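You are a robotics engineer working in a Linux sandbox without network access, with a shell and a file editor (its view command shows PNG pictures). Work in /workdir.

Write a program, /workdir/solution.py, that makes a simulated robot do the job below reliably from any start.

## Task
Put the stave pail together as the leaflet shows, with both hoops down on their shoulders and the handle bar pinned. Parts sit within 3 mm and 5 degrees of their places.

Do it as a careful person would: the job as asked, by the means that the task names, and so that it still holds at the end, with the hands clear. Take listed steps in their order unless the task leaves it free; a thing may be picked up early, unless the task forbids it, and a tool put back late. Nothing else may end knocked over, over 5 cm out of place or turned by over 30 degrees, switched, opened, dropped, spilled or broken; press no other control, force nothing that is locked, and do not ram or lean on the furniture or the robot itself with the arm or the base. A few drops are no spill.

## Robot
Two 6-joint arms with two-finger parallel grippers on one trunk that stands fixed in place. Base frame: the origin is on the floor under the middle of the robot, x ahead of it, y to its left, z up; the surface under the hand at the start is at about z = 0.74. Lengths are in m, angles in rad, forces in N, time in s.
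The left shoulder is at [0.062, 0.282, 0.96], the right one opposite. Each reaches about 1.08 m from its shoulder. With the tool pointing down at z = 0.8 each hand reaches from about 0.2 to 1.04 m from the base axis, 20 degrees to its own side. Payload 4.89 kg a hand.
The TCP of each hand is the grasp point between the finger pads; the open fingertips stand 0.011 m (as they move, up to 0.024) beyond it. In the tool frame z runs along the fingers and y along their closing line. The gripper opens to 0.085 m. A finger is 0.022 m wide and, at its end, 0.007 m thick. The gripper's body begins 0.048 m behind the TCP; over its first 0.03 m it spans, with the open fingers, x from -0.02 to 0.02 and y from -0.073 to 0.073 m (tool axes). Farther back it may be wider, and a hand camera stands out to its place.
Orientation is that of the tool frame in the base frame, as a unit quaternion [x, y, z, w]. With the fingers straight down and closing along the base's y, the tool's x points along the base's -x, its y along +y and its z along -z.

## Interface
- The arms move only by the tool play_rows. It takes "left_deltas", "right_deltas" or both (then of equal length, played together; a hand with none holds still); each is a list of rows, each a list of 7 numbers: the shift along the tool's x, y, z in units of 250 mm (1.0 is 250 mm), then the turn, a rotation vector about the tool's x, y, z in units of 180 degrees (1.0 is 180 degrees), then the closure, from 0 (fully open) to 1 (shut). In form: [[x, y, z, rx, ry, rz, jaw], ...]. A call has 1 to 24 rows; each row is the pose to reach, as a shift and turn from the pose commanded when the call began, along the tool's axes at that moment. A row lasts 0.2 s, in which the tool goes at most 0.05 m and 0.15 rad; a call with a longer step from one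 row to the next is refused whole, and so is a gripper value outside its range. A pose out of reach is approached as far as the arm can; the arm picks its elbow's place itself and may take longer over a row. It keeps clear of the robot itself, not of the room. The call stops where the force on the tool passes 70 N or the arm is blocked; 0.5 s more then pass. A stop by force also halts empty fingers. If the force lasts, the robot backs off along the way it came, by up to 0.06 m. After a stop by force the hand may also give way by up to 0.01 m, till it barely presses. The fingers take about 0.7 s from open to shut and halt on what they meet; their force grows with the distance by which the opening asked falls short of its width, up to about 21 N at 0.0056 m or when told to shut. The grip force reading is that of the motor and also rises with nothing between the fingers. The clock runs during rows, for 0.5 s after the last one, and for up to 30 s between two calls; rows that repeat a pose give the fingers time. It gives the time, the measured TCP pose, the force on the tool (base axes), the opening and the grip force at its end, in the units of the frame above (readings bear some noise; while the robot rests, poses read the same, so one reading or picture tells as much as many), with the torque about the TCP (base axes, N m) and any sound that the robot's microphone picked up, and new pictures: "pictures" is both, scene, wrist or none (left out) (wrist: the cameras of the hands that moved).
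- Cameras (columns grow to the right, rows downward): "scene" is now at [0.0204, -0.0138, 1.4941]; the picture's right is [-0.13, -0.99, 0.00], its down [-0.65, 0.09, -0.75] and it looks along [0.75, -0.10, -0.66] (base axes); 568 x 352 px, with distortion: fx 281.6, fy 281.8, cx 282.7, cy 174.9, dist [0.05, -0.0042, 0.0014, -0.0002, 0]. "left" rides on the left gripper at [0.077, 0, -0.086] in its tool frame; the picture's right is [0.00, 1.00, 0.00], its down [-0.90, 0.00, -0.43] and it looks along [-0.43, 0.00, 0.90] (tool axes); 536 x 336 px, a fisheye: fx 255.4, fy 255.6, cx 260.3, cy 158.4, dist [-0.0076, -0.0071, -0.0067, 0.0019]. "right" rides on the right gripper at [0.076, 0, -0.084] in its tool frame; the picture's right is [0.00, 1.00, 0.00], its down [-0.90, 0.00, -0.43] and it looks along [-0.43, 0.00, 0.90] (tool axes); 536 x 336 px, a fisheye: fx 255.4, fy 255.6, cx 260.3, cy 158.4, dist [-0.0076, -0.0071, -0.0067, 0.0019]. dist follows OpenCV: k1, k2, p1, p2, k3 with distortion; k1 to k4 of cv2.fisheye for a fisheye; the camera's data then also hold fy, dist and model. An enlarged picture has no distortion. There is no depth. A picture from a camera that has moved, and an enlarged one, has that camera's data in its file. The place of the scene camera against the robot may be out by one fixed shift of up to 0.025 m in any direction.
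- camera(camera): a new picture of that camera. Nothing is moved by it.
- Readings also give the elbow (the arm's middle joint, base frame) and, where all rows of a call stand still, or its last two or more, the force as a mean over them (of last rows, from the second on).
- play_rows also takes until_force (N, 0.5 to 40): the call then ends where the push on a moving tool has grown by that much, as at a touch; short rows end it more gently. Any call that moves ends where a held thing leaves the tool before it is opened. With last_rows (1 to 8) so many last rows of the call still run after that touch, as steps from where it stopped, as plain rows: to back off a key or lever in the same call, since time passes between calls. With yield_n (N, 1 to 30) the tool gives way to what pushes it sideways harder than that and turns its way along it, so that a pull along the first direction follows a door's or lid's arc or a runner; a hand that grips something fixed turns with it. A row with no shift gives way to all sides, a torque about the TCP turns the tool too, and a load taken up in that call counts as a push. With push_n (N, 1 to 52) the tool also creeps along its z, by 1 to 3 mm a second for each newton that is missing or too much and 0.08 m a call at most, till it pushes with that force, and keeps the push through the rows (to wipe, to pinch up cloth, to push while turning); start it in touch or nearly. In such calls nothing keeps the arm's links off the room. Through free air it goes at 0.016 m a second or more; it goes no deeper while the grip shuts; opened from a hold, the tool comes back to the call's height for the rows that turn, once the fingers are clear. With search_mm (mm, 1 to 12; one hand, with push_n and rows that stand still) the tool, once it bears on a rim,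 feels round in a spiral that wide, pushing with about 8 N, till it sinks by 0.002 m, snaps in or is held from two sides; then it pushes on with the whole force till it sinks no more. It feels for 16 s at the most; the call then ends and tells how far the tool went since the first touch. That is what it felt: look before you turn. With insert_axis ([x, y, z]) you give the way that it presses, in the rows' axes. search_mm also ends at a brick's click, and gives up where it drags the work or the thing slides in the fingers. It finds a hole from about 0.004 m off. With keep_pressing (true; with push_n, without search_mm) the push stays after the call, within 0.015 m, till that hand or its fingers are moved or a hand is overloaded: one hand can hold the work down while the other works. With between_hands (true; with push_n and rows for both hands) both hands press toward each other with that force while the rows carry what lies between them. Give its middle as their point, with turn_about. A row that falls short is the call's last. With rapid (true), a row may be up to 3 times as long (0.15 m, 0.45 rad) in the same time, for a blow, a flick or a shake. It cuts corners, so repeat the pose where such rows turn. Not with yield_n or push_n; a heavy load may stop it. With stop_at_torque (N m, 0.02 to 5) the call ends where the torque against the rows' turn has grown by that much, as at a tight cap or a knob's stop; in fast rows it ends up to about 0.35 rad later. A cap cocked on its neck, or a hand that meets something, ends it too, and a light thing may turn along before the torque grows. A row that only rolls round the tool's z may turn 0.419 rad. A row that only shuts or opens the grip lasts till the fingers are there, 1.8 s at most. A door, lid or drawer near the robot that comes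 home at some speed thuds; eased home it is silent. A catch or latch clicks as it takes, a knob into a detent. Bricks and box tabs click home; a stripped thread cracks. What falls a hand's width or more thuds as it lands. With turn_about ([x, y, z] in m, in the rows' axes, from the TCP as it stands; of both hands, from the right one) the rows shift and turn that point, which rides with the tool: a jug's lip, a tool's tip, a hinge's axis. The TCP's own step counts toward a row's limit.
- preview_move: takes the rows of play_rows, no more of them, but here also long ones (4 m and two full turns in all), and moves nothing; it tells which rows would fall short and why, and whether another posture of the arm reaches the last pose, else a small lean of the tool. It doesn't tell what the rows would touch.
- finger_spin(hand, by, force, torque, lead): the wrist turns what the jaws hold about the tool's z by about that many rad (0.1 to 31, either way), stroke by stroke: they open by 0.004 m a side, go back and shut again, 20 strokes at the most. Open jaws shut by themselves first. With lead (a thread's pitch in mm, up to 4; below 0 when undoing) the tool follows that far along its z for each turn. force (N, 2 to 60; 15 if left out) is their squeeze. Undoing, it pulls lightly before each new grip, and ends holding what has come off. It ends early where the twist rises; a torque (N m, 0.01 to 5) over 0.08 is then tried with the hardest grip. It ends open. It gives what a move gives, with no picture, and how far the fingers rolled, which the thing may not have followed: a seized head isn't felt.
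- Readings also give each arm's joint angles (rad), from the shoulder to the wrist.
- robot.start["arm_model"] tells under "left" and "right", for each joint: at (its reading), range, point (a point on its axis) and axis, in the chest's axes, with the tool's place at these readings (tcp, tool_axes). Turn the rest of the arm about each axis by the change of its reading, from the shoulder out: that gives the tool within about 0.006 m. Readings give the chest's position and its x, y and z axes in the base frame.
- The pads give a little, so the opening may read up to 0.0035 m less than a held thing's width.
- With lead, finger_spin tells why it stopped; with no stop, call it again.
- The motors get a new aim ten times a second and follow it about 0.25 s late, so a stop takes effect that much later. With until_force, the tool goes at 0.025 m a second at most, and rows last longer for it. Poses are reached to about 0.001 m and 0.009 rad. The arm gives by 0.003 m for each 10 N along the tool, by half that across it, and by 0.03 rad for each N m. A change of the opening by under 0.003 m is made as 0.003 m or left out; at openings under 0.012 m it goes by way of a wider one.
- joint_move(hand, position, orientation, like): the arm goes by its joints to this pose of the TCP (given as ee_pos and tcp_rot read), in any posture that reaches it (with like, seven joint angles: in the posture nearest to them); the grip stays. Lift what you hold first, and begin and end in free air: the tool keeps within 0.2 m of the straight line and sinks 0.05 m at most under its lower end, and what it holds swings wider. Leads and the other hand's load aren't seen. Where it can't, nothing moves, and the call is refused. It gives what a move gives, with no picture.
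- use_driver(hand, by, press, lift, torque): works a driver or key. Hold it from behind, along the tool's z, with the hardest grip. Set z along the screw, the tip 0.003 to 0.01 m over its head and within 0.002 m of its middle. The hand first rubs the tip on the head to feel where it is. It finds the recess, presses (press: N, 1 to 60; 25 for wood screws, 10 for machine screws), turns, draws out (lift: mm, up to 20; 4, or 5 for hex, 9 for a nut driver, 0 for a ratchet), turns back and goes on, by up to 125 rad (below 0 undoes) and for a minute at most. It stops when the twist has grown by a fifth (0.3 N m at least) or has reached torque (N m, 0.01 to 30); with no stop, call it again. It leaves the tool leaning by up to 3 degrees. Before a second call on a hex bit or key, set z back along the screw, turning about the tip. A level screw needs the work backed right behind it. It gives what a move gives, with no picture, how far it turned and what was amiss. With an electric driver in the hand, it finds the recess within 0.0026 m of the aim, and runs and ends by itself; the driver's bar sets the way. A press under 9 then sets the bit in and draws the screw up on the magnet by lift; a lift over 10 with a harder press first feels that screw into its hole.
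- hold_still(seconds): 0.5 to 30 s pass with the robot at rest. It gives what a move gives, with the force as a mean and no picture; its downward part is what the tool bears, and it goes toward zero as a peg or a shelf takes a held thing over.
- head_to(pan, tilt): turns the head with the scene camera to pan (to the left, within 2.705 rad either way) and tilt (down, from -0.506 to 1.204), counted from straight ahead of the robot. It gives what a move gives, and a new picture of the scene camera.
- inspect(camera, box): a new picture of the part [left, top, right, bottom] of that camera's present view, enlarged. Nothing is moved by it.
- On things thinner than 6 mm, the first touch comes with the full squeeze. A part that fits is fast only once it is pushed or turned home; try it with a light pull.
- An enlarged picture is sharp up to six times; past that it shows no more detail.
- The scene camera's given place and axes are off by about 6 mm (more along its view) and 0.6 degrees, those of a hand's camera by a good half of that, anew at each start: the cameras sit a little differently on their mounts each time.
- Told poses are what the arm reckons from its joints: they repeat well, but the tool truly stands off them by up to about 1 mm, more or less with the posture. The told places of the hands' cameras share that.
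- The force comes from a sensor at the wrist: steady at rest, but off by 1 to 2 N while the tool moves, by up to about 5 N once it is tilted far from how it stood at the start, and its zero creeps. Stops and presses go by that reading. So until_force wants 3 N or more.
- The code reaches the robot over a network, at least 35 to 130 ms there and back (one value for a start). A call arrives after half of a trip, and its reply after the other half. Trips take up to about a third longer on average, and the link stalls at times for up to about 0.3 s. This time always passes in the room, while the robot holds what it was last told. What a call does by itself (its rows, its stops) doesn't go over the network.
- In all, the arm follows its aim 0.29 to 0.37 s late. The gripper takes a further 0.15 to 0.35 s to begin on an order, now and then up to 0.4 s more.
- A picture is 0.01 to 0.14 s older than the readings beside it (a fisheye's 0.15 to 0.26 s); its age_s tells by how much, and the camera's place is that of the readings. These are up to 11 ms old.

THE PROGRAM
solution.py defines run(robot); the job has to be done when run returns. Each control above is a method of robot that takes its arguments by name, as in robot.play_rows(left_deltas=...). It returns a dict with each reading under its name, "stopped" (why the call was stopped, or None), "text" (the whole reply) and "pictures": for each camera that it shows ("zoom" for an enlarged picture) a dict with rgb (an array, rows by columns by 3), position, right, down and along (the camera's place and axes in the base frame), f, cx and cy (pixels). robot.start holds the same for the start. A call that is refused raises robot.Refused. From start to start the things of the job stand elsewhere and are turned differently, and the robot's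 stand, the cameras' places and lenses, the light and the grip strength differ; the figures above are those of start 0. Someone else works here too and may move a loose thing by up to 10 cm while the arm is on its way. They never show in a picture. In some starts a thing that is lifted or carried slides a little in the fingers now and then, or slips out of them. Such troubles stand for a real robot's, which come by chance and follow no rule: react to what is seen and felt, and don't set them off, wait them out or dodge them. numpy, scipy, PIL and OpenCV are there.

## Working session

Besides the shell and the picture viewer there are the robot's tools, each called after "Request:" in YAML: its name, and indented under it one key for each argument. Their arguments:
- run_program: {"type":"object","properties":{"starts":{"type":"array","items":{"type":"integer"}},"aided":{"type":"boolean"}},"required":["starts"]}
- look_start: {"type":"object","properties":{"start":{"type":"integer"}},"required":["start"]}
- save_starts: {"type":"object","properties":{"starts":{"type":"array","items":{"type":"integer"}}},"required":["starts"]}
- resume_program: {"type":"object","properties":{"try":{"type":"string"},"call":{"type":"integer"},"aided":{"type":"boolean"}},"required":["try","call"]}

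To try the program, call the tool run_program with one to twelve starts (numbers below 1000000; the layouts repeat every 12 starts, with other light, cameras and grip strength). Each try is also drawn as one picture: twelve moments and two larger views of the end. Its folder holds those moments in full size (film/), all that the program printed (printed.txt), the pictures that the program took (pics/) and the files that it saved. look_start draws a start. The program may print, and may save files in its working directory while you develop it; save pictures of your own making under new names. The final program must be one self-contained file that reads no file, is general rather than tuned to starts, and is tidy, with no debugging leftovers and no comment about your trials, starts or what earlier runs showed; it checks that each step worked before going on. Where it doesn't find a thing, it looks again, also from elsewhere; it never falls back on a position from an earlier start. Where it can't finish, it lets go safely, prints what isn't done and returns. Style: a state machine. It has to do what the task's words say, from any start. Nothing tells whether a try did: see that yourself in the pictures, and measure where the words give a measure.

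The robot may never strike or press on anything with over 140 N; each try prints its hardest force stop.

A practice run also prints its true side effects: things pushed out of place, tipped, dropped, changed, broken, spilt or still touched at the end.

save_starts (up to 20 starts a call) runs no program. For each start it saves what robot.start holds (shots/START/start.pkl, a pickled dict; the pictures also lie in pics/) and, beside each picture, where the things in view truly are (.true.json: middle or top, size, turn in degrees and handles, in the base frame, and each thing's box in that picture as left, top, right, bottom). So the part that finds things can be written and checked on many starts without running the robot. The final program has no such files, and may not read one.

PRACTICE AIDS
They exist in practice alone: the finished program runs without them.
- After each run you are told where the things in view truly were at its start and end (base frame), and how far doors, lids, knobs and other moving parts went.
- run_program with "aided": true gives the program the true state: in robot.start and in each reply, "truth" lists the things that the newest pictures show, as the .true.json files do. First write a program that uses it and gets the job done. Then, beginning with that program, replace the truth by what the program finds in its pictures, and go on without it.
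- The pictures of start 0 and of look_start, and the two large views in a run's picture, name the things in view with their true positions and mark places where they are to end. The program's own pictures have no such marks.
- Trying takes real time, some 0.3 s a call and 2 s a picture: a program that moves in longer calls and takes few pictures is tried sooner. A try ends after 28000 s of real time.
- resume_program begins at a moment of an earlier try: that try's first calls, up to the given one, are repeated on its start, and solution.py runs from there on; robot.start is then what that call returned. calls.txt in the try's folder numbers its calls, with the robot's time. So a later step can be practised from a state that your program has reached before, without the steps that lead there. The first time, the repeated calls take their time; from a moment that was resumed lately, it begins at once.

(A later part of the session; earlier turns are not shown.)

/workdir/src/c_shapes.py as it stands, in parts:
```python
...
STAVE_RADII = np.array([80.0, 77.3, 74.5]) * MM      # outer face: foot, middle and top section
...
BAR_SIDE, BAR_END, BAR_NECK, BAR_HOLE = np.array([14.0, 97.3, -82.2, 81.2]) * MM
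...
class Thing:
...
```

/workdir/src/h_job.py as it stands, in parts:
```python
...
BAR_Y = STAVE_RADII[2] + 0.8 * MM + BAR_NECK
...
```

```bash
cd /workdir && cat src/h_job.py | sed -n 400,760p
```

```text
    def clearing(self, planner, *what):
        """The state that begins what the planner proposes for making room, or None."""
        plan = self.clearings < CLEARINGS and planner(self.world, self.rig.arms, *what)
        if not plan:
            return None
        self.plan, self.clearings = plan, self.clearings + 1
        return getattr(self, plan.action)

    def set_aside(self, things):
        """The state that begins to get one of the things into the open, or None."""
        self.after_parking = self.clear_site
        return self.clearing(plan_clearing, things, self.loose(*GRASPS))

    # ---- states

    def survey(self):
        rig, world = self.rig, self.world
        if self.setbacks > SETBACKS:
            return self.finish
        if world.things:
            self.go_home()
        else:
            rig.aim_head(0.8 * EX + world.table_z * EZ)
            world.table = find_table(list(rig.lenses.values()), world.table_z)
        views = []
        for aside in (0.0, -0.05):
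            views += self.tour(aside)
            if not world.things:
                world.table = find_table(views, world.table_z)
            survey = Survey(world, views, self.pail.members if self.pail else ())
            survey.update()
            if not survey.missing(*GRASPS):
                break
        if survey.missing("bottom"):
            raise Trouble("the pail's bottom is not found")
        bottom = world.of_kind("bottom")[0]
        if not self.pail or self.pail.bottom is not bottom:
            self.pail = Pail(bottom)
        self.pail.take_stock(world)
        offsets = 0.018 * np.array([0 * EX, EX, -EX, EY, -EY])
        place_camera(world, [rig.aim_head(bottom.middle)], (30, 20, 12, 8, 5, 4), offsets)
        tiles = [bottom.middle + cuboid((-0.15, 0.15), (y - 0.12, y + 0.12), (0, 0.15)) for y in (-0.25, 0, 0.25)]
        place_camera(world, [view for tile in tiles for view in rig.zoom("scene", tile)], (5, 3, 2, 1.5))
        return self.clear_site

    def clear_site(self):
        """Parts go aside that lie where the pail is to stand, or that it would hem in."""
        world, arms, pail = self.world, self.rig.arms, self.pail
        shift = np.zeros(3) if pail.parts else plan_site(world, arms, pail.bottom)
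        parts = self.loose(*GRASPS)
        for part in parts:
            skin = part.skin - pail.bottom.T[:3, 3]
            distance = np.min([np.linalg.norm((skin - t * shift)[:, :2], axis=1) for t in np.linspace(0, 1, 5)], 0)
            in_the_way = (distance < RIM + 0.008).any() if shift.any() else (distance[skin[:, 2] > RIM_TOP] < RIM).any()
            if not in_the_way and distance.min() < RIM + 0.08:
                now = plan_lift(world.changed(parts), arms, [part])
                later = plan_lift(pail.imagined(world, shift, part.kind), arms, [part])
                in_the_way = not later or (now and later.cost > now.cost + 3)
            state = in_the_way and self.set_aside([part])
            if state:
                return state
        state = shift.any() and self.clearing(plan_draw, pail.bottom, shift)
        return state or (self.inspect if pail.between_steps else self.choose)

    def draw(self):
        arm = self.plan.arm
        self.make_room(arm)
        self.take_hold(self.plan)
        self.rig.feel(arm, shifted(arm.T, self.plan.shift), force=12)
        self.release(arm)
        return self.survey

    def choose(self):
        kind, _ = self.pail.next_step()
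        if not kind:
            return self.finish
        if not self.loose(kind):
            raise Trouble(f"no {NAMES[kind]} is found")
        seats = self.seats()
        if not seats:
            raise Trouble(f"there is no way to fit the {NAMES[kind]}")
        self.plan, self.after_parking = plan_fetch(self.world, self.rig.arms, self.loose(kind), seats), None
        if self.plan:
            return self.pick
        state = self.set_aside(self.loose(kind))
        if not state:
            raise Trouble(f"no {NAMES[kind]} can be reached")
        return state

    def pick(self):
        arm, thing, grasp = self.plan.arm, self.plan.thing, self.plan.grasp
        state = thing.misses and thing.kind in STAVE_LENGTH and self.clearing(plan_drag, thing)
        if state:
            return state
        self.arm, self.retries = arm, 0
        self.make_room(arm)
        arm.opening = self.plan.opening
        T = thing.T @ grasp.T
        self.travel(arm, self.stand_off(arm, T, -T[:3, 2], (0.05, 0.08, 0.11, 0.14)))
        self.measure_loose(arm, thing)
        if np.dot(gap(thing.T @ grasp.T, T), (1, 0.02)) > 6 * MM:
            return self.clear_site
        thing.misses.append(thing.T @ grasp.T)
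        self.grasp(arm, thing, grasp)
        self.rig.withdraw(arm, self.stand_off(arm, arm.T, EZ, (0.03, 0.06, 0.1, 0.14)))
        self.measure_load(arm)
        thing.misses.clear()
        return self.park if self.after_parking else self.carry if grasp.final else self.hand_over

    def park(self):
        arm, thing = self.arm, self.arm.load
        self.make_room(arm)
        parking = plan_parking(self.world, arm, self.pail.bottom.middle)
        if not parking:
            raise Trouble(f"there is no room to set the {NAMES[thing.kind]} down")
        self.travel(arm, shifted(parking.T, 0.05 * EZ))
        self.rig.slide(arm, shifted(parking.T, 0.025 * EZ))
        self.rig.feel(arm, shifted(parking.T, -2 * MM * EZ))
        self.release(arm, 0.02)
        thing.T = shifted(thing.T, (self.world.table_z - thing.skin[:, 2].min()) * EZ)
        if self.after_parking != self.survey:
            self.measure_loose(arm, thing)
        return self.after_parking

    def drag(self):
        arm, thing = self.plan.arm, self.plan.thing
        self.make_room(arm)
        self.rig.set_jaws(arm, 0.0)
        self.travel(arm, self.stand_off(arm, self.plan.T, EZ, (0.06, 0.1, 0.14)))
        planned = thing.middle
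        self.measure_loose(arm, thing)
        T = shifted(self.plan.T, thing.middle - planned)
        self.rig.slide(arm, shifted(T, 0.03 * EZ), shifted(T, 0.015 * EZ))
        if not self.rig.feel(arm, shifted(T, (self.plan.lowest - T[2, 3]) * EZ), force=3, step=0.002):
            raise Trouble(f"the fingers do not come down on the {NAMES[thing.kind]}")
        self.rig.run(arm, straight([arm.T, shifted(arm.T, self.plan.shift)], 0.004), push_n=4)
        self.world.things.remove(thing)
        self.world.drags.append((thing.middle, self.plan.shift))
        self.rig.withdraw(arm, self.stand_off(arm, arm.T, EZ, (0.06, 0.1, 0.14)))
        return self.survey

    def hand_over(self):
        giver, taker, thing = self.arm, self.rig.other(self.arm), self.arm.load
        x = self.world.table[0, 0] + 0.15
        places = [np.array([x, self.pail.bottom.T[1, 3] + y, self.world.table_z + 0.28]) for y in (-0.17, 0.17)]
        relay = plan_relay(self.world, giver, taker, self.seats(), places)
        if not relay:
            raise Trouble(f"there is no way to hand the {NAMES[thing.kind]} over")
        self.travel(giver, giver.holding(relay.held))
        taker.opening = relay.grasp.width + 20 * MM
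        self.travel(taker, backed(thing.T @ relay.grasp.T, 0.06))
        self.measure_load(giver)
        self.grasp(taker, thing, relay.grasp)
        taker.trail, giver.load, self.arm = [], None, taker
        self.rig.set_jaws(giver, giver.width + 12 * MM)
        self.rig.withdraw(giver, backed(giver.T, 0.06))
        self.make_room(taker)
        self.measure_load(taker)
        return self.carry

    def carry(self):
        arm = self.arm
        space = Space(self.world, [arm.load])
        plan = functools.partial(plan_seat, space, arm, arm.load.shape, inv(arm.grip), arm.width, self.seats())
        seating = plan() or plan(slack=2 * MM)
        if not seating:
            raise Trouble(f"the {NAMES[arm.load.kind]} can't be fitted as it is held")
        self.slot, self.helper = seating.seat.name, seating.seat.helper
        self.way = inv(self.pail.place(self.slot)) @ seating.seat.way
        self.travel(arm, self.goal(0))
        self.measure_load(arm, with_pail=True)
        if np.dot(gap(arm.T, self.goal(0)), (1, 0.15)) > 8 * MM:
            return self.retry(f"the {NAMES[arm.load.kind]} has shifted in the hand")
        self.rig.slide(arm, self.goal(0), step=0.01)
        fittings = {"wide": self.lay_hoop, "narrow": self.lay_hoop, "bar": self.thread_bar, "pin": self.set_pin}
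        return fittings.get(self.slot, self.set_stave)

    def goal(self, k):
        return self.arm.holding(self.pail.place(self.slot) @ self.way[k])

    def set_stave(self):
        self.rig.feel(self.arm, self.goal(1), shifted(self.goal(2), -2 * MM * EZ), force=6)
        return self.let_go() if self.is_down() else self.retry("the stave is not down in the groove")

    def let_go(self, play=RELEASE):
        part = self.arm.load
        self.pail.parts[self.slot] = part
        self.release(self.arm, play)
        part.T = self.pail.place(self.slot) if self.slot not in ("bar", "pin") else part.T
        return self.inspect

    def inspect(self):
        pail = self.pail
        close = pail.points[::4] if "wide" in pail.parts else pail.landmarks("short")
        self.measure_pail(self.look(self.arm, close, pail.points))
        if len(pail.parts) > self.progress:
            self.progress, self.setbacks = len(pail.parts), 0
        for part in pail.parts.values():
            if part.score < FAINT and part.visible > 90:
                raise Trouble(f"a {NAMES[part.kind]} is not in its place")
        self.slot = max(pail.staves, key=pail.stray, default=None)
        allowed = ASTRAY if pail.between_steps else ASKEW
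        if pail.staves and pail.stray(self.slot) > allowed and self.mendings < MENDINGS:
            self.mendings += 1
            return self.spread if self.slot in LONG_SLOTS and pail.hoops else self.straighten
        self.slot = max(pail.hoops, key=pail.stray, default=None)
        if pail.hoops and pail.stray(self.slot) > ASKEW and self.mendings < MENDINGS:
            self.mendings += 1
            return self.press_hoop
        return self.choose

    def straighten(self):
        stave = self.pail.parts[self.slot]
        holds = plan_holds(self.world, self.rig.arms, stave, crown_grasps(stave.kind))
        if not holds:
            return self.choose
        self.arm = holds[0].arm
        self.make_room(self.arm)
        self.take_hold(holds[0])
        self.set_upright(self.arm)
        return self.let_go()

    def spread(self):
        """Under the hoops one long stave follows the other, so both are set upright together."""
        holds = [plan_holds(self.world, self.rig.arms, self.pail.parts[slot], brace_grasps()) for slot in LONG_SLOTS]
        pairs = [(a, b) for a, b in itertools.product(*holds) if a.stance.leaves_room(b.arm, b.stance.T, OPEN, 0.012)]
        if not pairs:
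            return self.straighten
        pair = min(pairs, key=lambda pair: pair[0].cost + pair[1].cost)
        self.make_room(pair[0].arm)
        for hold in pair:
            self.take_hold(hold)
        for arm in self.rig.arms:
            self.set_upright(arm)
        for arm in self.rig.arms:
            self.release(arm)
        return self.inspect

    def lay_hoop(self):
        arm = self.arm
        if self.rig.feel(arm, self.goal(1), force=5):
            return self.retry("the hoop meets the long staves")
        self.measure_load(arm, with_pail=True)
        if self.rig.feel(arm, self.goal(1), self.goal(2), force=5) and arm.T[2, 3] > self.goal(2)[2, 3] + 2 * MM:
            return self.retry("the hoop meets the short staves")
        return self.let_go(37 * MM)

    def press_hoop(self):
        """Press the high side of a hoop down with one fingertip; the other finger passes inside the pail."""
        pail, width = self.pail, 44 * MM
        radius, height = HOOPS[self.slot]
        normal = pail.parts[self.slot].T[:3, 2] * np.sign(pail.parts[self.slot].T[2, 2])
        tip = [0, radius - HOOP_WALL - APOTHEM - 0.8 * MM - width / 2, HOOP_Z[self.slot] + height - FLOOR]
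        above = (STAVE_LENGTH["short"] + 0.03 - tip[2]) * EZ
        space = Space(self.world, [t for t in pail.members if t.kind != "long"])
        options, presses = [], both_ways(tip, -EZ, EY, width, 0)
        for arm, slot, press in itertools.product(self.rig.arms, FAR_SLOTS + NEAR_SLOTS, presses):
            T = pail.place(slot) @ press.T
            if arm.reaches([T, shifted(T, above)]) and space.hand_gap(T, width) > 5 * MM:
                options.append((strain(arm.joints(T)) + 100 * pail.place(slot)[:3, 1] @ normal, arm, slot, press))
        if not options:
            return self.choose
        _, arm, slot, press = min(options, key=lambda option: option[0])
        self.arm, arm.opening = arm, width
        self.make_room(arm)
        self.travel(arm, shifted(pail.place(slot) @ press.T, above))
        self.measure_pail(self.look(arm, pail.points[::4], pail.points))
        T = pail.place(slot) @ press.T
        self.rig.feel(arm, shifted(T, above), T, force=8)
        self.rig.withdraw(arm, self.stand_off(arm, shifted(T, above), EZ, (0, 0.04, 0.08)))
        return self.inspect

    def thread_bar(self):
        arm = self.arm
        self.take_hold(self.helper)
        self.set_upright(self.helper.arm)
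        self.rig.slide(arm, self.goal(1), step=0.01)
        self.measure_bar()
        start, end = (self.pail.bar_pose() @ self.way[k] for k in (1, 2))
        self.rig.slide(arm, arm.holding(start), step=0.005)
        if self.rig.feel(arm, arm.holding(end @ pose(-7 * MM * EX)), force=9 + 2 * self.retries):
            return self.retry("the handle bar sticks")
        return self.seat_bar

    def seat_bar(self):
        """Push the bar on till its head bears on the braced stave."""
        arm, helper, bar = self.arm, self.rig.other(self.arm), self.arm.load
        for force in (6, 12):
            self.rig.feel(arm, shifted(arm.T, 0.013 * bar.T[:3, 0]), force=force, step=1.2 * MM)
            self.measure_bar()
            if (inv(self.pail.place("bar")) @ bar.T)[0, 3] > -1.5 * MM:
                self.let_go()
                self.set_upright(helper)
                self.release(helper)
                return self.inspect
        return self.retry("the handle bar stops short")

    def set_pin(self):
        arm = self.arm
        self.rig.slide(arm, self.goal(1), step=0.01)
        self.measure_load(arm, with_pail=True)
        self.rig.slide(arm, self.goal(1), step=0.005)
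        self.rig.feel(arm, shifted(self.goal(2), -1 * MM * EZ), force=5 + self.retries, step=0.003)
        self.measure_load(arm, with_pail=True)
        return self.let_go() if self.is_down() else self.retry("the pin is not down in its hole")

    def recover(self):
        """Back out the way the hands came, let go of the pail, and put down what is still held."""
        members = self.pail.members if self.pail else []
        for arm in sorted(self.rig.arms, key=lambda arm: (arm.load is not None) + (arm.load in members)):
            if arm.load in members:
                self.release(arm)
            elif arm.trail:
                self.rig.withdraw(arm, *arm.trail[::-1])
        for arm in self.rig.arms:
            if arm.load and (self.find_load(arm, self.look(arm, arm.load.skin[::20])) or arm.width > 4 * MM):
                self.arm, self.after_parking = arm, self.survey
                return self.park
            if arm.load:
                self.world.things.remove(arm.load)
                arm.load = None
        return self.survey

    def finish(self):
        self.go_home()
        return self.report()

    def abandon(self):
        """Lower what is held till it rests, let go and rise."""
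        for arm in self.rig.arms:
            with contextlib.suppress(Trouble):
                if arm.load:
                    self.rig.feel(arm, shifted(arm.T, (self.world.table_z - arm.load.skin[:, 2].min()) * EZ))
                    self.rig.set_jaws(arm, arm.width + RELEASE)
                self.rig.feel(arm, shifted(arm.T, max(0.0, self.world.table_z + TALLEST - arm.T[2, 3]) * EZ), force=10)
        return self.report()

    def report(self):
        parts = self.pail.parts if self.pail else {}
        missing = [NAMES[kind] for kind, slots in STEPS for slot in slots if slot not in parts]
        askew = [NAMES[part.kind] for slot, part in parts.items() if self.pail.stray(slot) > ASKEW]
        if missing or askew:
            print(f"Not done. Not fitted: {', '.join(missing) or 'none'}. Askew: {', '.join(askew) or 'none'}.")
        else:
            print("The pail is together.")


def run(robot):
    Job(robot).run()
```

```bash
cd /workdir && cat src/g_find.py
```

```text
from f_grasp import *  # dev

# ----------------------------------------------------- finding what is there

class Grid:
    """Square cells over a rectangle of the table, into which pictures are swept at a chosen height."""

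    def __init__(self, rectangle, step):
        self.low, self.step = rectangle[0], step
        blocks = np.ceil((rectangle[1] - rectangle[0]) / step / 8).astype(int)
        self.size = tuple(8 * blocks)
        self.coarse = self.points(8 * np.moveaxis(np.indices(blocks + 2), 0, -1) - 4.5, 0.0)

    def points(self, cells, z):
        xy = self.low + self.step * np.asarray(cells)
        return np.concatenate([xy, z + 0 * xy[..., :1]], -1)

    def cells(self, pts):
        cells = np.round((pts[..., :2] - self.low) / self.step).astype(int)
        return tuple(np.clip(cells, 0, np.subtract(self.size, 1)).T)

    def pixels(self, view, z):
        return cv2.resize(view.project(self.coarse + z * EZ).astype(np.float32), None, fx=8, fy=8)[8:-8, 8:-8]

    def sweep(self, view, image, z):
        return cv2.remap(image, self.pixels(view, z), None, cv2.INTER_LINEAR)


def find_table(views, z):
    """The rectangle of the green top, as its least and greatest x and y."""
    grid = Grid(np.array([[0.2, -1.0], [1.5, 1.0]]), 5 * MM)
    green = sum(grid.sweep(v, np.minimum(colours(v)[..., TABLE], unmasked(v)), z) / 255 for v in views)
    seen = sum(grid.sweep(v, unmasked(v), z) / 255 for v in views)
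    top = cv2.morphologyEx((green > 0.3 * seen + 0.1).astype(np.uint8), cv2.MORPH_OPEN, np.ones((5, 5)))
    labels, _ = ndimage.label(cv2.dilate(top, np.ones((9, 9))))
    cells = np.argwhere((labels == np.bincount(labels[top > 0], minlength=2).argmax()) & (top > 0))
    if len(cells) < 8000:
        raise Trouble("the table is not in sight")
    return grid.points(np.percentile(cells, [0.1, 99.9], axis=0), z)[:, :2]


@cached
def edge_image(view):
    """Per pixel, in 127ths: how clearly an edge runs there, as a vector at twice the angle of its normal."""
    channels = contrast(view).astype(np.float32) / 128
    gx, gy = cv2.Sobel(channels, -1, 1, 0), cv2.Sobel(channels, -1, 0, 1)
    xx, yy, xy = (gx * gx).sum(2), (gy * gy).sum(2), (gx * gy).sum(2)
    size = np.sqrt(xx + yy) + 1e-3
    clear = ramp(size, 0.7, 3) * ramp(size / cv2.dilate(size, np.ones((3, 3))), 0.55, 0.9)
    return (127 * cv2.merge([xx - yy, 2 * xy]) * (clear / size ** 2)[..., None]).astype(np.int8)


class Layer:
    """The level edges and a tint on which the views agree, within a range of heights."""

    def __init__(self, grid, views, heights, known, tint):
        self.grid = grid
        sums = np.zeros((len(heights),) + grid.size + (4,), np.float32)
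        for view in views:
            free = cv2.erode(unmasked(view) * (1 - silhouette(view, known)), np.ones((5, 5))) / np.float32(255)
            image = np.dstack([edge_image(view) / np.float32(127), tint(colours(view)) / np.float32(255), free])
            image[..., :3] *= free[..., None]
            along = np.gradient(grid.pixels(view, heights[0]), axis=0).view(np.complex64)
            back = np.conj(along / (np.abs(along) + 1e-9)) ** 2
            for total, z in zip(sums, heights):
                swept = grid.sweep(view, image, z)
                swept.view(np.complex64)[..., :1] *= back
                total += swept
        sums /= sums[..., 3:] + 2
        best = np.hypot(sums[..., 0], sums[..., 1]).argmax(0)
        self.edges = np.take_along_axis(sums, best[None, ..., None], 0)[0, ..., :2].copy()
        self.height = np.asarray(heights)[best]
        self.tint = sums[..., 2].max(0)

    def matches(self, outline, turns, count, tinted=False):
        """Where an outline, given as a closed line of points, lies on the edges: (merit, flat pose), best first."""
        step = self.grid.step
        reach = math.ceil(np.linalg.norm(outline, axis=1).max() / step) + 1
        ends = np.vstack([outline, outline[:1]]) @ [1, 1j] / step
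        sides = [np.linspace(a, b, math.ceil(2 * abs(b - a)), endpoint=False) for a, b in zip(ends, ends[1:])]
        line = np.concatenate(sides)
        along = np.conj(np.gradient(line))
        edges = np.pad(self.edges, ((reach, reach), (reach, reach), (0, 0)))
        merit, angle = np.zeros(self.grid.size), np.zeros(self.grid.size)
        for turn in turns:
            spin = np.exp(1j * turn)
            cells = np.round((line * spin).view(float).reshape(-1, 2)).astype(int) + reach
            template = np.zeros((2 * reach + 1,) * 2 + (2,), np.float32)
            normals = -(along / np.abs(along) / spin) ** 2 / len(line)
            np.add.at(template, tuple(cells.T), normals.view(float).reshape(-1, 2))
            found = cv2.matchTemplate(edges, template, cv2.TM_CCORR)
            if tinted:
                inside = cv2.fillConvexPoly(np.zeros(template.shape[:2], np.float32), cv2.convexHull(cells[:, ::-1]), 1)
                found *= 0.15 + 0.85 * cv2.filter2D(self.tint, -1, inside / inside.sum())
            angle[found > merit] = turn
            merit = np.maximum(merit, found)
        peaks = np.argwhere((merit == ndimage.maximum_filter(merit, 11)) & (merit > 0.04))
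        peaks = sorted(map(tuple, peaks), key=lambda cell: -merit[cell])[:count]
        return [(merit[cell], pose(self.grid.points(cell, 0.0), rot(angle[cell] * EZ))) for cell in peaks]

    def level(self, flat, outline):
        """The height of the edges under an outline."""
        cells = self.grid.cells(apply(flat, layers(*[(outline * [t, 1], 0) for t in np.linspace(0.1, 0.9, 9)])))
        return np.average(self.height[cells], weights=(self.edges[cells] ** 2).sum(1) + 1e-6)


def rectangle(length, width):
    return np.array([[-1, -1], [1, -1], [1, 1], [-1, 1]]) * [length / 2, width / 2]


def pine(classes):
    return classes[..., PINE]


def paper(classes):
    return 255 - np.maximum(classes[..., WOOD], classes[..., TABLE])


def red(classes):
    return classes[..., RED]


def nearest_views(thing, views, count=10):
    showing = [v for v in views if sample(unmasked(v), v.project(thing.middle[None]))[0] > 250]
    return sorted(showing, key=lambda v: np.linalg.norm(v.pose[:3, 3] - thing.middle))[:count]


def core(thing):
    """Points well inside a thing that is all of one piece."""
    shape = thing.shape
    return apply(thing.T, shape.middle + 0.6 * (shape.sparse[::3] - shape.middle))


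def crown(stave):
    """Points inside the top of a stave."""
    heights = STAVE_LENGTH[stave.kind] - np.array([5, 9, 13]) * MM
    return apply(stave.T, cuboid(np.linspace(-11, 11, 5) * MM, (5 * MM,), heights))


def share(points, views, colour):
    """How much of what lies at the points shows this class of colour."""
    pixels = [(v, v.project(points)) for v in views]
    shown = [sample(colours(v), px)[sample(unmasked(v), px) > 250, colour] for v, px in pixels]
    return np.concatenate(shown + [[0]]).mean() / 255


def clashes(thing, others):
    close = [o for o in others if np.linalg.norm(o.middle - thing.middle) < o.shape.radius + thing.shape.radius]
    return any((o.shape.depths(apply(inv(o.T), core(thing))).min(1) < 0).mean() > 0.15 for o in close)


def turned_over(thing):
    """The thing in the poses that look much like its own."""
    about_middle = lambda turn: thing.T @ pose(thing.shape.middle, rot(turn)) @ pose(-thing.shape.middle)
    if thing.kind in STAVE_LENGTH:
        return [thing.at(about_middle(math.pi * axis)) for axis in (EX, EY, EZ)]
    if thing.kind == "bottom":
        return [thing.at(about_middle(side * FACET / 3 * EZ)) for side in (1, -1)]
    return []


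COUNTS = {"bottom": 1, "wide": 1, "narrow": 1, "short": 10, "long": 2, "bar": 1, "pin": 1,
          "rack": 2, "block": 1, "leaflet": 1}
FAINT, SEEN, SURE, CERTAIN = 0.25, 0.4, 0.52, 0.6


def freedom(world, thing):
    """How a thing may differ from its pose. One that rests on the table is put exactly there and can only slide."""
    stave = thing.kind in STAVE_LENGTH
    if thing.kind == "pin" and abs(thing.T[2, 2]) < 0.15:
        level = frame(thing.T[:3, 2] * [1, 1, 0], EZ)
    elif stave and thing.T[2, 1] > math.cos(0.015):
        level = laid_flat(world, thing)[:3, :3]
    elif tilt_of(thing.T) < 0.015:
        level = rot(yaw_of(thing.T) * EZ)
    else:
        return FREE
    thing.T = centred(thing.kind, thing.middle, level).T
    height = thing.skin[:, 2].min() - (world.ground(thing.middle) if stave else world.table_z)
    if height > 4 * MM:
        return UPRIGHT
    thing.T = shifted(thing.T, -height * EZ)
    return FLAT


def right_way_round(world, thing, views, others):
    """The likeliest of the poses that look much alike; one that rests flat is likelier than one that doesn't."""
    guesses = [thing.at(thing.T)] + turned_over(thing)
    guesses += [g.at(laid_flat(world, g)) for g in guesses if g.kind in STAVE_LENGTH and g.T[2, 1] > 0.92]

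    def merit(guess):
        spread = freedom(world, guess)
        fit(guess, views, others, COARSE[1:], spread)
        sunk = max(0.0, world.table_z - 1.5 * MM - guess.skin[:, 2].min())
        return likeness(guess, views, others) - 15 * sunk + 0.05 * (spread == FLAT)

    return max(guesses, key=merit)


def hoop_on(bottom, kind, views, others):
    """The best fit of a hoop that has caught at any height on the staves."""
    guesses = [Thing(kind, shifted(bottom.T, z * EZ)) for z in np.arange(HOOP_Z[kind], STAVE_TOP + 7 * MM, 7 * MM)]
    return max(guesses, key=lambda guess: fit(guess, views, others, COARSE, (0.002, 0.002, 0.01, 0.1, 0.1, 1e-6)))


class Survey:
    """Brings the world up to date with a set of views. The things in `joined` can only move as one."""

    def __init__(self, world, views, joined=()):
        self.world, self.views, self.joined = world, views, joined
        self.grid = Grid(world.table + [[0.005, 0.05], [-0.04, -0.05]], 2.5 * MM)

    def update(self):
        for step in (self.find_pail, self.drop_gone, self.find_furniture, self.calibrate, self.find_standing_staves,
                     self.calibrate, self.find_rings, self.find_lying_staves, self.find_small_things, self.find_pin,
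                     self.find_leaning_staves, self.calibrate, self.review, self.note_clutter):
            step()

    def unknowns(self):
        joined = [t for t in self.joined if t in self.world.things]
        loose = [Unknown([t], freedom(self.world, t)) for t in self.world.things if t not in joined]
        return loose + [Unknown(joined, FLAT)] if joined else loose

    def share(self, thing, colour, points=core):
        return share(points(thing), nearest_views(thing, self.views), colour)

    def is_there(self, thing):
        judge(thing, outlines(thing, nearest_views(thing, self.views), self.world.things))
        if thing.kind in STAVE_LENGTH and thing in self.joined:
            return thing.visible < 60 or self.share(thing, PINE, crown) > 0.65
        least = SURE if thing.kind in SLENDER and thing not in self.joined else FAINT
        return thing.visible < 60 or thing.score > least

    def find_pail(self):
        """If the joined things are not where they were, look for them as one wherever a rim shows."""
        def guess(T):
            group = [t.at(T @ inv(self.joined[0].T) @ t.T) for t in self.joined]
            adjust([Unknown(group, FLAT)], nearest_views(group[0], self.views, 6), reaches=COARSE)
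            return group

        if len(self.joined) > 1:
            start = self.joined[0].T
            groups = [guess(start)]
            if borne_out(groups[0]) < SEEN:
                rims = self.layer(range(5, 30, 5), (), paper).matches(polygon(RIM - MM, 48), [0], 30)
                places = [pose([*T[:2, 3], start[2, 3]], start[:3, :3]) for _, T in rims]
                places = [T for T in places if gap(T, start)[0] < 0.13][:3]
                groups += [guess(T @ turned(yaw * EZ)) for T in places for yaw in degrees(0, 8, 16, 24)]
            best = max(groups, key=borne_out)
            for thing, found in zip(self.joined, best if borne_out(best) > SEEN else ()):
                thing.T = found.T

    def drop_gone(self):
        self.calibrate()
        self.world.things = list(filter(self.is_there, self.world.things))

    def missing(self, *kinds):
        return sum(COUNTS[kind] - len(self.world.of_kind(kind)) for kind in kinds)

    def wanted(self, *kinds):
        """How many more of these kinds are looked for: the missing ones, and better finds for the doubtful ones."""
        doubtful = [t for t in self.world.of_kind(*kinds) if t.score < CERTAIN and t not in self.joined]
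        return self.missing(*kinds) + len(doubtful)

    def layer(self, heights, known, tint):
        return Layer(self.grid, self.views, self.world.table_z + np.array(heights) * MM, known, tint)

    def standing(self, kind, flat, height=0.0):
        return Thing(kind, shifted(flat, (self.world.table_z + height) * EZ))

    def best(self, guesses, spread=FREE, reaches=COARSE):
        """Fit each guess to the pictures and give the one that they bear out best."""
        views = nearest_views(guesses[0], self.views)
        for guess in guesses:
            fit(guess, views, self.world.things, reaches, spread)
        return max(guesses, key=lambda guess: guess.score)

    def right_way_round(self, thing):
        return right_way_round(self.world, thing, nearest_views(thing, self.views), self.world.things)

    def admit(self, finds, least=SEEN):
        things = self.world.things
        for thing in sorted(finds, key=lambda t: -t.score - t.shape.radius * 3):
            if thing.score > least and self.wanted(thing.kind) and not clashes(thing, things):
                things.append(thing)
                if self.missing(thing.kind) < 0:
                    things.remove(min(set(self.world.of_kind(thing.kind)) - set(self.joined), key=lambda t: t.score))

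    def find_furniture(self):
        layer = self.layer(range(5, 30, 5), self.world.things, paper)
        front = rectangle(0.04, LEAFLET[0]) + [0.02, 0]
        found = layer.matches(front, np.radians(range(-40, 41, 2)), 3 * self.missing("leaflet"), True)
        self.admit([self.best([self.standing("leaflet", T)], FLAT, (20, 15, 10, 6, 4, 3)) for _, T in found], FAINT)
        found = layer.matches(rectangle(*2 * RACK[:2]), np.radians(range(0, 180, 5)), 3 * self.missing("rack"))
        self.admit([self.best([self.standing("rack", T)], FLAT) for _, T in found], FAINT)

    def find_rings(self):
        layer = self.layer(range(5, 30, 5), self.world.of_kind("bottom", *HOOPS, *STAVE_LENGTH), paper)
        kinds = [kind for kind in ("bottom", *HOOPS) if self.missing(kind)]
        yaws = {kind: (0,) if kind in HOOPS else (0, 0.17, 0.35) for kind in kinds}
        rings = [self.best([self.standing(kind, T @ turned(yaw * EZ)) for yaw in yaws[kind]], FLAT)
                 for _, T in layer.matches(polygon(0.08, 48), [0], len(kinds) + 1) for kind in kinds]
        for ring in sorted(rings, key=lambda t: -t.score):
            hollow = self.share(ring, TABLE) > 0.15
            apart = all(gap(ring.T, other.T)[0] > 0.03 for other in self.world.of_kind("bottom", *HOOPS))
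            if apart and hollow == (ring.kind in HOOPS) and ring.score > FAINT and self.missing(ring.kind):
                self.world.things.append(ring)
        for kind in HOOPS if len(self.joined) > FACETS else []:
            if self.missing(kind):
                bottom = self.joined[0]
                self.admit([hoop_on(bottom, kind, nearest_views(bottom, self.views), self.world.things)])

    def find_standing_staves(self):
        finds, top = [], rectangle(0.038, 0.009)
        for kind, length in STAVE_LENGTH.items():
            layer = self.layer(length / MM + np.array([-2, 2.5, 7]), self.world.of_kind(*STAVE_LENGTH), pine)
            for _, T in layer.matches(top, np.radians(range(0, 180, 15)), 6 * self.wanted(kind), True):
                foot = np.clip(layer.level(T, top) + 2 * MM - length - self.world.table_z, 0, FLOOR)
                guesses = [self.standing(kind, T @ turned(a * EZ) @ pose(-5 * MM * EY), foot) for a in (0, math.pi)]
                if share(core(guesses[0]), self.views, WOOD) > 0.75:
                    finds.append(self.best(guesses, UPRIGHT))
        self.admit(finds)

    def find_lying_staves(self):
        layer = self.layer(range(5, 50, 5), self.world.of_kind("leaflet", *STAVE_LENGTH), pine)
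        finds = []
        rolls_by_width = {0.039: (0,), 0.029: (-45, 45), 0.018: (-105, -75)}
        for kind, (width, rolls) in itertools.product(STAVE_LENGTH, rolls_by_width.items()):
            outline = rectangle(STAVE_LENGTH[kind], width)
            for _, T in layer.matches(outline, np.radians(range(0, 180, 4)), 2 * self.wanted(kind), True):
                middle = T[:3, 3] + layer.level(T, outline) * EZ
                lying = T[:3, :3] @ frame(EX, EY)
                guesses = [centred(kind, middle, lying @ rot(roll * EZ)) for roll in np.radians(rolls)]
                if self.share(guesses[0], WOOD) > 0.75:
                    finds.append(self.best(guesses))
        finds = [self.right_way_round(t) for t in finds if t.score > 0.3 and self.share(t, PINE) > 0.72]
        self.admit(finds, SURE)

    def find_small_things(self):
        layer = self.layer(range(5, 30, 5), self.world.things, red)
        h, head = BAR_SIDE / 2, 15 * MM
        side = np.array([[-BAR_END, head], [BAR_NECK, head], [BAR_NECK, h], [BAR_END, h]])
        outline = np.vstack([side, side[::-1] * [1, -1]])
        found = layer.matches(outline, np.radians(range(0, 360, 4)), 3 * self.missing("bar"))
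        self.admit([self.best([self.standing("bar", T @ turned(a * EZ), h) for a in (0, math.pi)]) for _, T in found])
        outline = rectangle(2 * BLOCK[0], 2 * BLOCK[0])
        found = layer.matches(outline, np.radians(range(0, 90, 10)), 3 * self.missing("block"))
        self.admit([self.best([self.standing("block", T)], FLAT) for _, T in found])

    def find_pin(self):
        layer = self.layer(range(5, 55, 8), self.world.of_kind("leaflet"), red)
        redness = cv2.blur(layer.tint, (5, 5))
        spot = self.grid.points(np.unravel_index(redness.argmax(), redness.shape), self.world.table_z)
        head = (PIN_SHAFT + PIN_HEAD / 2) * EZ
        lying = [frame(heading(a), EZ) for a in np.arange(12) * math.pi / 6]
        guesses = [Thing("pin", pose(spot + PIN_HEAD_R * EZ - R @ head, R)) for R in lying] + [Thing("pin", pose(spot))]
        self.admit([self.best(guesses, (0.01, 0.01, 0.004, 0.1, 0.1, 0.4))])

    def leftovers(self):
        """Clouds of points that no view sees through and that the known things don't account for."""
        world, leaflets = self.world, self.world.of_kind("leaflet")
        grid, heights = Grid(world.table + [[0.01], [-0.02]], 5 * MM), world.table_z + np.arange(7, 200, 5) * MM
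        votes = np.zeros((len(heights),) + grid.size + (3,), np.float32)
        for view in self.views:
            seen = unmasked(view)
            ground = view.on_plane(np.dstack(np.indices(seen.shape)[::-1]), world.table_z)[..., :2]
            over_table = np.all((ground > world.table[0] + 0.01) & (ground < world.table[1] - 0.01), -1)
            solid = colours(view)[..., [WOOD, RED]].max(2)
            odd = np.where(silhouette(view, leaflets), colours(view)[..., PINE], solid * over_table)
            odd *= 1 - cv2.dilate(silhouette(view, [t for t in world.things if t not in leaflets]), np.ones((5, 5)))
            image = np.minimum(np.dstack([255 - cv2.dilate(solid, np.ones((3, 3))), odd, seen]), seen[..., None])
            for total, z in zip(votes, heights):
                total += grid.sweep(view, image, z)
        clear, odd, seen = np.moveaxis(votes, -1, 0)
        solid = (clear < 0.08 * seen) & (odd > 0.2 * seen + 255)
        cells = np.argwhere(solid)
        points = grid.points(cells[:, 1:], heights[cells[:, :1]])
        for leaflet in leaflets:
            solid[tuple(cells.T)] = leaflet.shape.depths(apply(inv(leaflet.T), points))[:, 0] > 6 * MM
        labels = ndimage.label(solid)[0][tuple(cells.T)]
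        clouds = [points[labels == k] for k, size in enumerate(np.bincount(labels)) if k and size > 50]
        return [cloud for cloud in clouds if cloud[:, 2].min() < world.table_z + 0.05]

    def find_leaning_staves(self):
        finds = []
        for cloud in self.leftovers() if self.wanted(*STAVE_LENGTH) else []:
            centre = cloud.mean(0)
            along, across, _ = np.linalg.svd(cloud - centre, full_matrices=False)[2]
            along *= math.copysign(1, along[2])
            low, high = np.percentile((cloud - centre) @ along, [1, 99])
            for kind, length in STAVE_LENGTH.items():
                if self.wanted(kind) and high - low > 0.05:
                    middles = (low + length / 2, (low + high) / 2, high - length / 2)
                    guesses = [centred(kind, centre + t * along, frame(along, across) @ rot(roll * EZ))
                               for t in middles for roll in (0, 0.8, 1.6, 2.4)]
                    finds.append(self.right_way_round(self.best(guesses, reaches=(14, 10) + COARSE)))
        self.admit(finds, SURE)

    def calibrate(self):
        """Fit all things and the cameras' mounts together."""
        adjust(self.unknowns(), self.views, reaches=(6, 4, 3, 2, 1.5, 1.5), camera="mount")

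    def review(self):
        """Settle which way round each thing is, now that all that hides it is known."""
        things = self.world.things
        adjust(self.unknowns(), self.views, (), FINE, "jitter")
        for k, thing in enumerate(things):
            if thing not in self.joined:
                others = things[:k] + things[k + 1:]
                thing.T = right_way_round(self.world, thing, nearest_views(thing, self.views, 14), others).T
                freedom(self.world, thing)

    def note_clutter(self):
        points = np.vstack(self.leftovers() + [np.zeros((0, 3))])
        for leaflet in self.world.of_kind("leaflet"):
            points = points[leaflet.shape.depths(apply(inv(leaflet.T), points))[:, 0] > 0.035]
        self.world.clutter = thinned(points, 8 * MM)


def place_camera(world, views, reaches, offsets=((0, 0, 0),)):
    """Find a camera's mount from the known things, setting out from each of the offsets."""
    mount, tries = views[0].mount, []
    start = mount.T
    for offset in offsets:
        mount.T = shifted(start, offset)
        scores = adjust([Unknown(world.things, FIXED)], views, reaches=reaches, camera="mount")
        tries.append((np.mean(scores), mount.T))
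    mount.T = max(tries, key=lambda pair: pair[0])[1]
```

```bash
cd /workdir && ls runs/043_start79/pics | tail -24; cat dev/zs.py; grep -n "def fit_lengthwise" -A28 src/d_fit.py
```

```text
875_zoom.json
875_zoom.png
876_zoom.json
876_zoom.png
877_zoom.json
877_zoom.png
880_zoom.json
880_zoom.png
881_zoom.json
881_zoom.png
882_zoom.json
882_zoom.png
886_zoom.json
886_zoom.png
887_zoom.json
887_zoom.png
888_zoom.json
888_zoom.png
891_zoom.json
891_zoom.png
892_zoom.json
892_zoom.png
893_zoom.json
893_zoom.png
"""zs.py RUN first last [H] [pick]: enlarged pictures by file number; pick = which of each triple (e.g. 01)"""
import sys,glob,cv2,numpy as np
run,a,b=sys.argv[1],int(sys.argv[2]),int(sys.argv[3]); H=int(sys.argv[4]) if len(sys.argv)>4 else 260; pick=sys.argv[5] if len(sys.argv)>5 else '012'
fs=sorted((int(p.split('/')[-1].split('_')[0]),p) for p in glob.glob(f'/workdir/runs/{run}/pics/*_zoom.png'))
fs=[(n,p) for n,p in fs if a<=n<=b]; out=[];k=0;prev=-9
for n,p in fs:
    k=k+1 if n==prev+1 and k<2 else 0; prev=n
    if str(k) in pick:
        i=cv2.imread(p); i=cv2.resize(i,(i.shape[1]*H//i.shape[0],H),interpolation=cv2.INTER_AREA); cv2.putText(i,str(n),(3,14),0,0.5,(0,255,255),1); out.append(i)
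rows=[[]]
for im in out:
    if sum(i.shape[1] for i in rows[-1])+im.shape[1]>1750 and rows[-1]: rows.append([])
    rows[-1].append(im)
rows=[np.hstack(r) for r in rows]; w=max(r.shape[1] for r in rows)
cv2.imwrite('/workdir/v/a.png',np.vstack([np.pad(r,((0,0),(0,w-r.shape[1]),(0,0))) for r in rows]))
270:def fit_lengthwise(thing, views, others, spread, pivot=None):
271-    """Few edges hold the bar or the pin lengthwise, so it is fitted from several shifts along it."""
272-    start, others = thing.T, [o for o in others if o is not thing]
273-    guesses = [thing.at(start @ pose(shift * MM * thing.shape.axis)) for shift in (0, 3, -3, 6, -6, 10, -10)]
274-    for guess in guesses:
275-        fit(guess, views, others, FINE, spread, pivot)
276-    thing.T = max(guesses, key=lambda guess: likeness(guess, views, others) - 4 * gap(guess.T, start)[0]).T
```

```bash
cd /workdir && python dev/zs.py 043_start79 875 893 330 012
```

```text
(no output)
```

View /workdir/v/a.png

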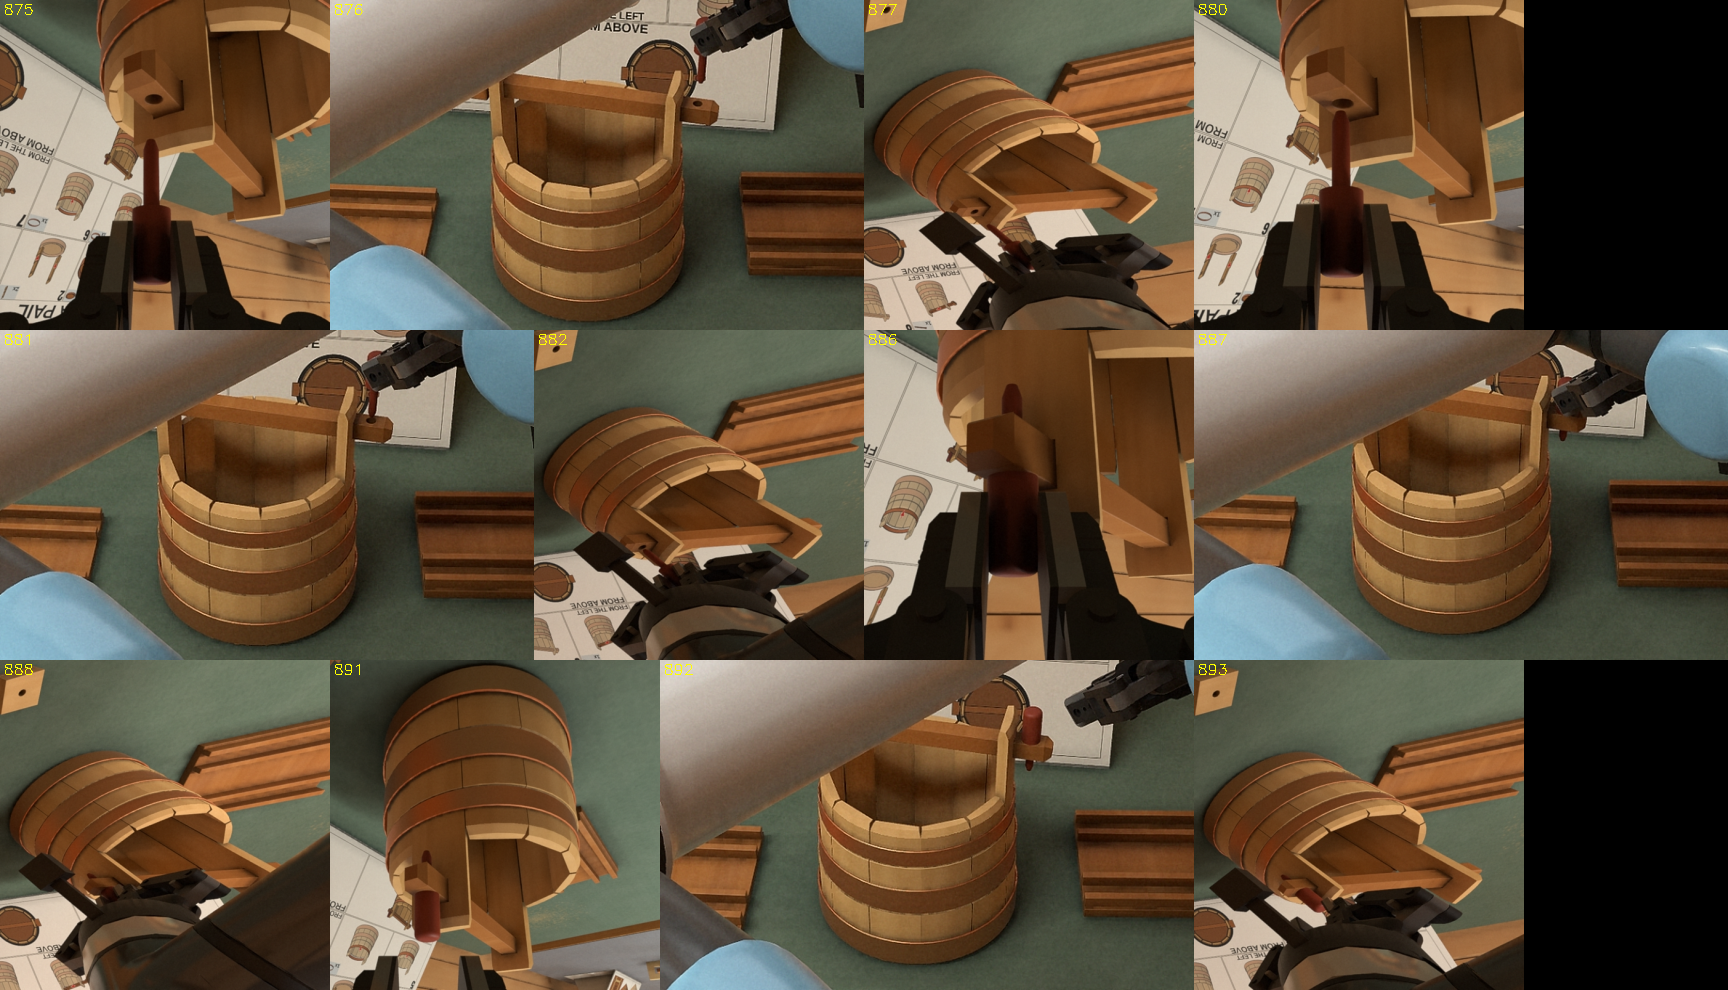

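```bash
cd /workdir && grep -n "BAR_END\b.*=\|BAR_NECK.*=\|STAVE_RADII *=\|BAR_HOLE.*=" src/*.py | head; python -c "
import sys; sys.path.insert(0,'src')
from h_job import *
print(BAR_Y, BAR_END, BAR_NECK, BAR_HOLE, STAVE_RADII, Thing('bar',np.eye(4)).shape.middle)
"; ls runs/043_start79; cat dev/devrun.py
```

```text
src/c_shapes.py:9:STAVE_RADII = np.array([80.0, 77.3, 74.5]) * MM      # outer face: foot, middle and top section
src/c_shapes.py:19:BAR_SIDE, BAR_END, BAR_NECK, BAR_HOLE = np.array([14.0, 97.3, -82.2, 81.2]) * MM
-0.006900000000000017 0.0973 -0.08220000000000001 0.08120000000000001 [0.08   0.0773 0.0745] [0. 0. 0.]
calls.txt
film
film.png
pics
printed.txt
solution.py
"""Dev harness: logs, checkpoints for resume_program, oracle survey."""
import os
for _k in('OMP_NUM_THREADS','OPENBLAS_NUM_THREADS'): os.environ[_k]='1'
import sys, os, time, pickle, traceback, glob, importlib
sys.path.insert(0,'/workdir/src'); sys.path.insert(0,'/workdir/dev')
import h_job, d_fit, e_motion
from h_job import *
np.set_printoptions(precision=4,suppress=True,linewidth=200)
LOG=None; T0=time.process_time()
def log(*a):
    global LOG
    if LOG is None: LOG=open('log.txt','a')
    print(*a,file=LOG,flush=True)
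class Proxy:
    def __init__(s,robot,n=0): s.r=robot; s.n=n; s.start=robot.start; s.Refused=robot.Refused; s.clock=0; s.truth=None; s.last=None
    def __getattr__(s,name):
        if name.startswith('__'): raise AttributeError(name)
        f=getattr(s.r,name)
        def call(**k):
            s.n+=1; r=f(**k); s.clock=r.get('clock',s.clock)
            if r.get('truth'): s.truth=r['truth']
            if 'clock' in r: s.last=r
            if r.get('stopped'):
                h='left' if 'left_deltas' in k else 'right'
                log('   stop',s.n,r['stopped'][:150].replace('the force on the tool changed by as much as was asked','touch')[:90],h[0],np.round(r[h+'_force'],1),np.round(r[h+'_ee_pos'],4))
            if name=='play_rows':
                h='left' if 'left_deltas' in k else 'right'; rows=k[h+'_deltas']
                if len(rows)==2 and rows[0][6]==1 and abs(rows[0][0])+abs(rows[0][2])<1e-9: log('   closed',s.n,round(r[h+'_gripper_width']*1000,1),np.round(r[h+'_force'],1))
            snd=[l for l in r['text'].split('\n') if 'sound' in l or 'heard' in l or 'microphone' in l]
            if snd: log('   SOUND',s.n,snd)
            return r
        return call
def slim(v):
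    import copy
    w=copy.copy(v); w.cache={k:x for k,x in v.cache.items() if k=='gain'}; return w
View.__getstate__=lambda s:{**s.__dict__,'cache':{k:x for k,x in s.cache.items() if k=='gain'}}
def _thing_state(s): return {**s.__dict__,'shape':None if s.kind in SHAPES else s.shape}
def _thing_set(s,d): s.__dict__.update(d); s.shape=s.shape or SHAPES[s.kind]
Thing.__getstate__=_thing_state; Thing.__setstate__=_thing_set
Rig.__getstate__=lambda s:{**s.__dict__,'robot':None}
def mm(d): return (np.asarray(d)*1000).round(1)
def install(job):
    """log every adjust with pictures"""
    orig=d_fit.adjust
    def adj(unknowns,views,others=(),*a,**k):
        if not job.verbose: return orig(unknowns,views,others,*a,**k)
        n=job.rig.robot.n
        pickle.dump((unknowns,views,list(others),a,k),open(f'adj_{n:04d}.pkl','wb'))
        r=orig(unknowns,views,others,*a,**k)
        log(f'   adj {n}',len(views),'views',' | '.join(f'{u.things[0].kind} {mm(twist(u.start,u.pivot))} s={u.things[0].score:.2f} v={u.things[0].visible:.0f}' for u in unknowns[:3]))
        return r
    h_job.adjust=adj
    upd=Survey.update
    def update(s):
        pickle.dump((s.world,s.views,s.joined),open(f'survey_{job.rig.robot.n:04d}.pkl','wb')); upd(s)
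    Survey.update=update
def compare(job):
    tr=job.rig.robot.truth
    if not tr: return
    K={'pail bottom':'bottom','short stave':'short','long stave':'long','wide hoop':'wide','narrow hoop':'narrow','handle bar':'bar'}; out=[]
    for t in tr:
        if t['name'] not in K: continue
        c=job.world.of_kind(K[t['name']]); e=min([np.linalg.norm(x.middle-t['centre']) for x in c]+[9])
        if e>0.003: out.append((K[t['name']],t['centre'],t['tilt'],round(e*1000)))
    if out: log('   OFF',out)
class DevJob(Job):
    verbose=True; most=7
    def retry(s,reason):
        log(f'!! retry [{s.rig.robot.n}] {reason}', s.arm.load and mm(twist(s.pail.place(s.slot)@s.way[0 if 'shifted' in reason else -1],s.arm.load.T))); return Job.retry(s,reason)
    def is_down(s):
        r=Job.is_down(s); log('   down',r,mm(twist(s.pail.place(s.slot),s.arm.load.T))); return r
    def step(s,state):
        r=s.rig.robot
        pickle.dump((s,state.__name__),open(f'ck_{r.n:04d}.pkl','wb'))
        extra=''; n=state.__name__
        if n=='pick': p=s.plan; extra=f'{p.arm.side} {p.thing.kind} {p.thing.middle.round(3)} final={p.grasp.final} cost={p.cost:.1f} along={p.grasp.T[:3,2].round(2)} closing={p.grasp.T[:3,1].round(2)} z={p.grasp.T[2,3]*1000:.0f} open={p.opening*1000:.0f} park={bool(s.after_parking)}'
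        if n in('drag','draw'): p=s.plan; extra=f'{p.arm.side} {p.thing.kind} {p.thing.middle.round(3)} shift={mm(p.shift)} cost={p.cost:.1f}'
        if n.startswith(('set_','straighten')): extra=f'slot {s.slot}'
        log(f'[{r.n}] t={r.clock:.0f} cpu={time.process_time()-T0:.0f} {n} {extra}')
        try: nxt=state()
        except Trouble as t:
            log(f'!! TROUBLE [{r.n}] {n}: {t}',[round(a.width*1000,1) for a in s.rig.arms]); compare(s); nxt=s.setback(state,t); s.ntr=getattr(s,'ntr',0)+1
            if s.ntr>=s.most: log('GIVE UP'); return None
        if n=='survey': log('   found',{k:[round(float(t.score),2) for t in s.world.of_kind(k)] for k in COUNTS},len(s.world.clutter),s.pail and list(s.pail.parts),mm(twist(np.eye(4),s.rig.mounts['scene'].T))); compare(s)
        if n=='inspect': log('   stray',{k:round(float(s.pail.stray(k))*1000,1) for k in s.pail.parts},'min score',min([(round(float(v.score),2),round(v.visible),str(k)) for k,v in s.pail.parts.items() if v.visible>30]+[(1,)]),{k:round(float(v.score),2) for k,v in s.pail.parts.items() if k not in s.pail.staves}); compare(s)
        if r.truth and n=='inspect' and len(s.pail.parts)>12: log('   truth',[(t['name'][:4],t['centre'],t['tilt']) for t in r.truth if t['name'] in('long stave','pail bottom','handle bar','wide hoop','narrow hoop') and np.linalg.norm(np.array(t['centre'][:2])-s.pail.bottom.middle[:2])<0.09])
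        return nxt
def resume(robot,run,call,cls=DevJob):
    job,name=pickle.load(open(f'/workdir/runs/{run}/ck_{call:04d}.pkl','rb'))
    job.__class__=cls; job.rig.robot=Proxy(robot,call)
    return job,getattr(job,name)
def drive(job,state,until=None):
    install(job)
    try:
        while state and not (until and until(job,state)): state=job.step(state)
    except Exception: log(traceback.format_exc()); print(traceback.format_exc()[-300:]); return
    log('END',job.rig.robot.clock)
def fresh(robot,until=None):
    job=DevJob(Proxy(robot)); drive(job,job.survey,until)
def midway(robot,layout,bottom=None,count=0,until=None):
    """a new job that begins in the middle of an earlier try"""
    p=Proxy(robot); st=dict(p.hold_still(seconds=0.5)); st['pictures']={c:p.camera(camera=c)['pictures'][c] for c in('left','right','scene')}
    log('arm_model' in robot.start)
    st['arm_model']=robot.start.get('arm_model') or pickle.load(open(f'/workdir/shots/{layout}/start.pkl','rb'))['arm_model']
    p.start=st; job=DevJob(p)
    if bottom:
        w=job.world; job.pail=P=Pail(Thing('bottom',pose([bottom[0],bottom[1],0.74],rot(math.radians(bottom[2])*EZ))))
        for k,sl in [(k,sl) for k,slots in STEPS for sl in slots][:count]: P.parts[sl]=Thing(k,P.place(sl))
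        w.things=P.members; w.table=pickle.load(open(f'/workdir/dev/found{layout}.pkl','rb'))[0]
    drive(job,job.survey,until)
```

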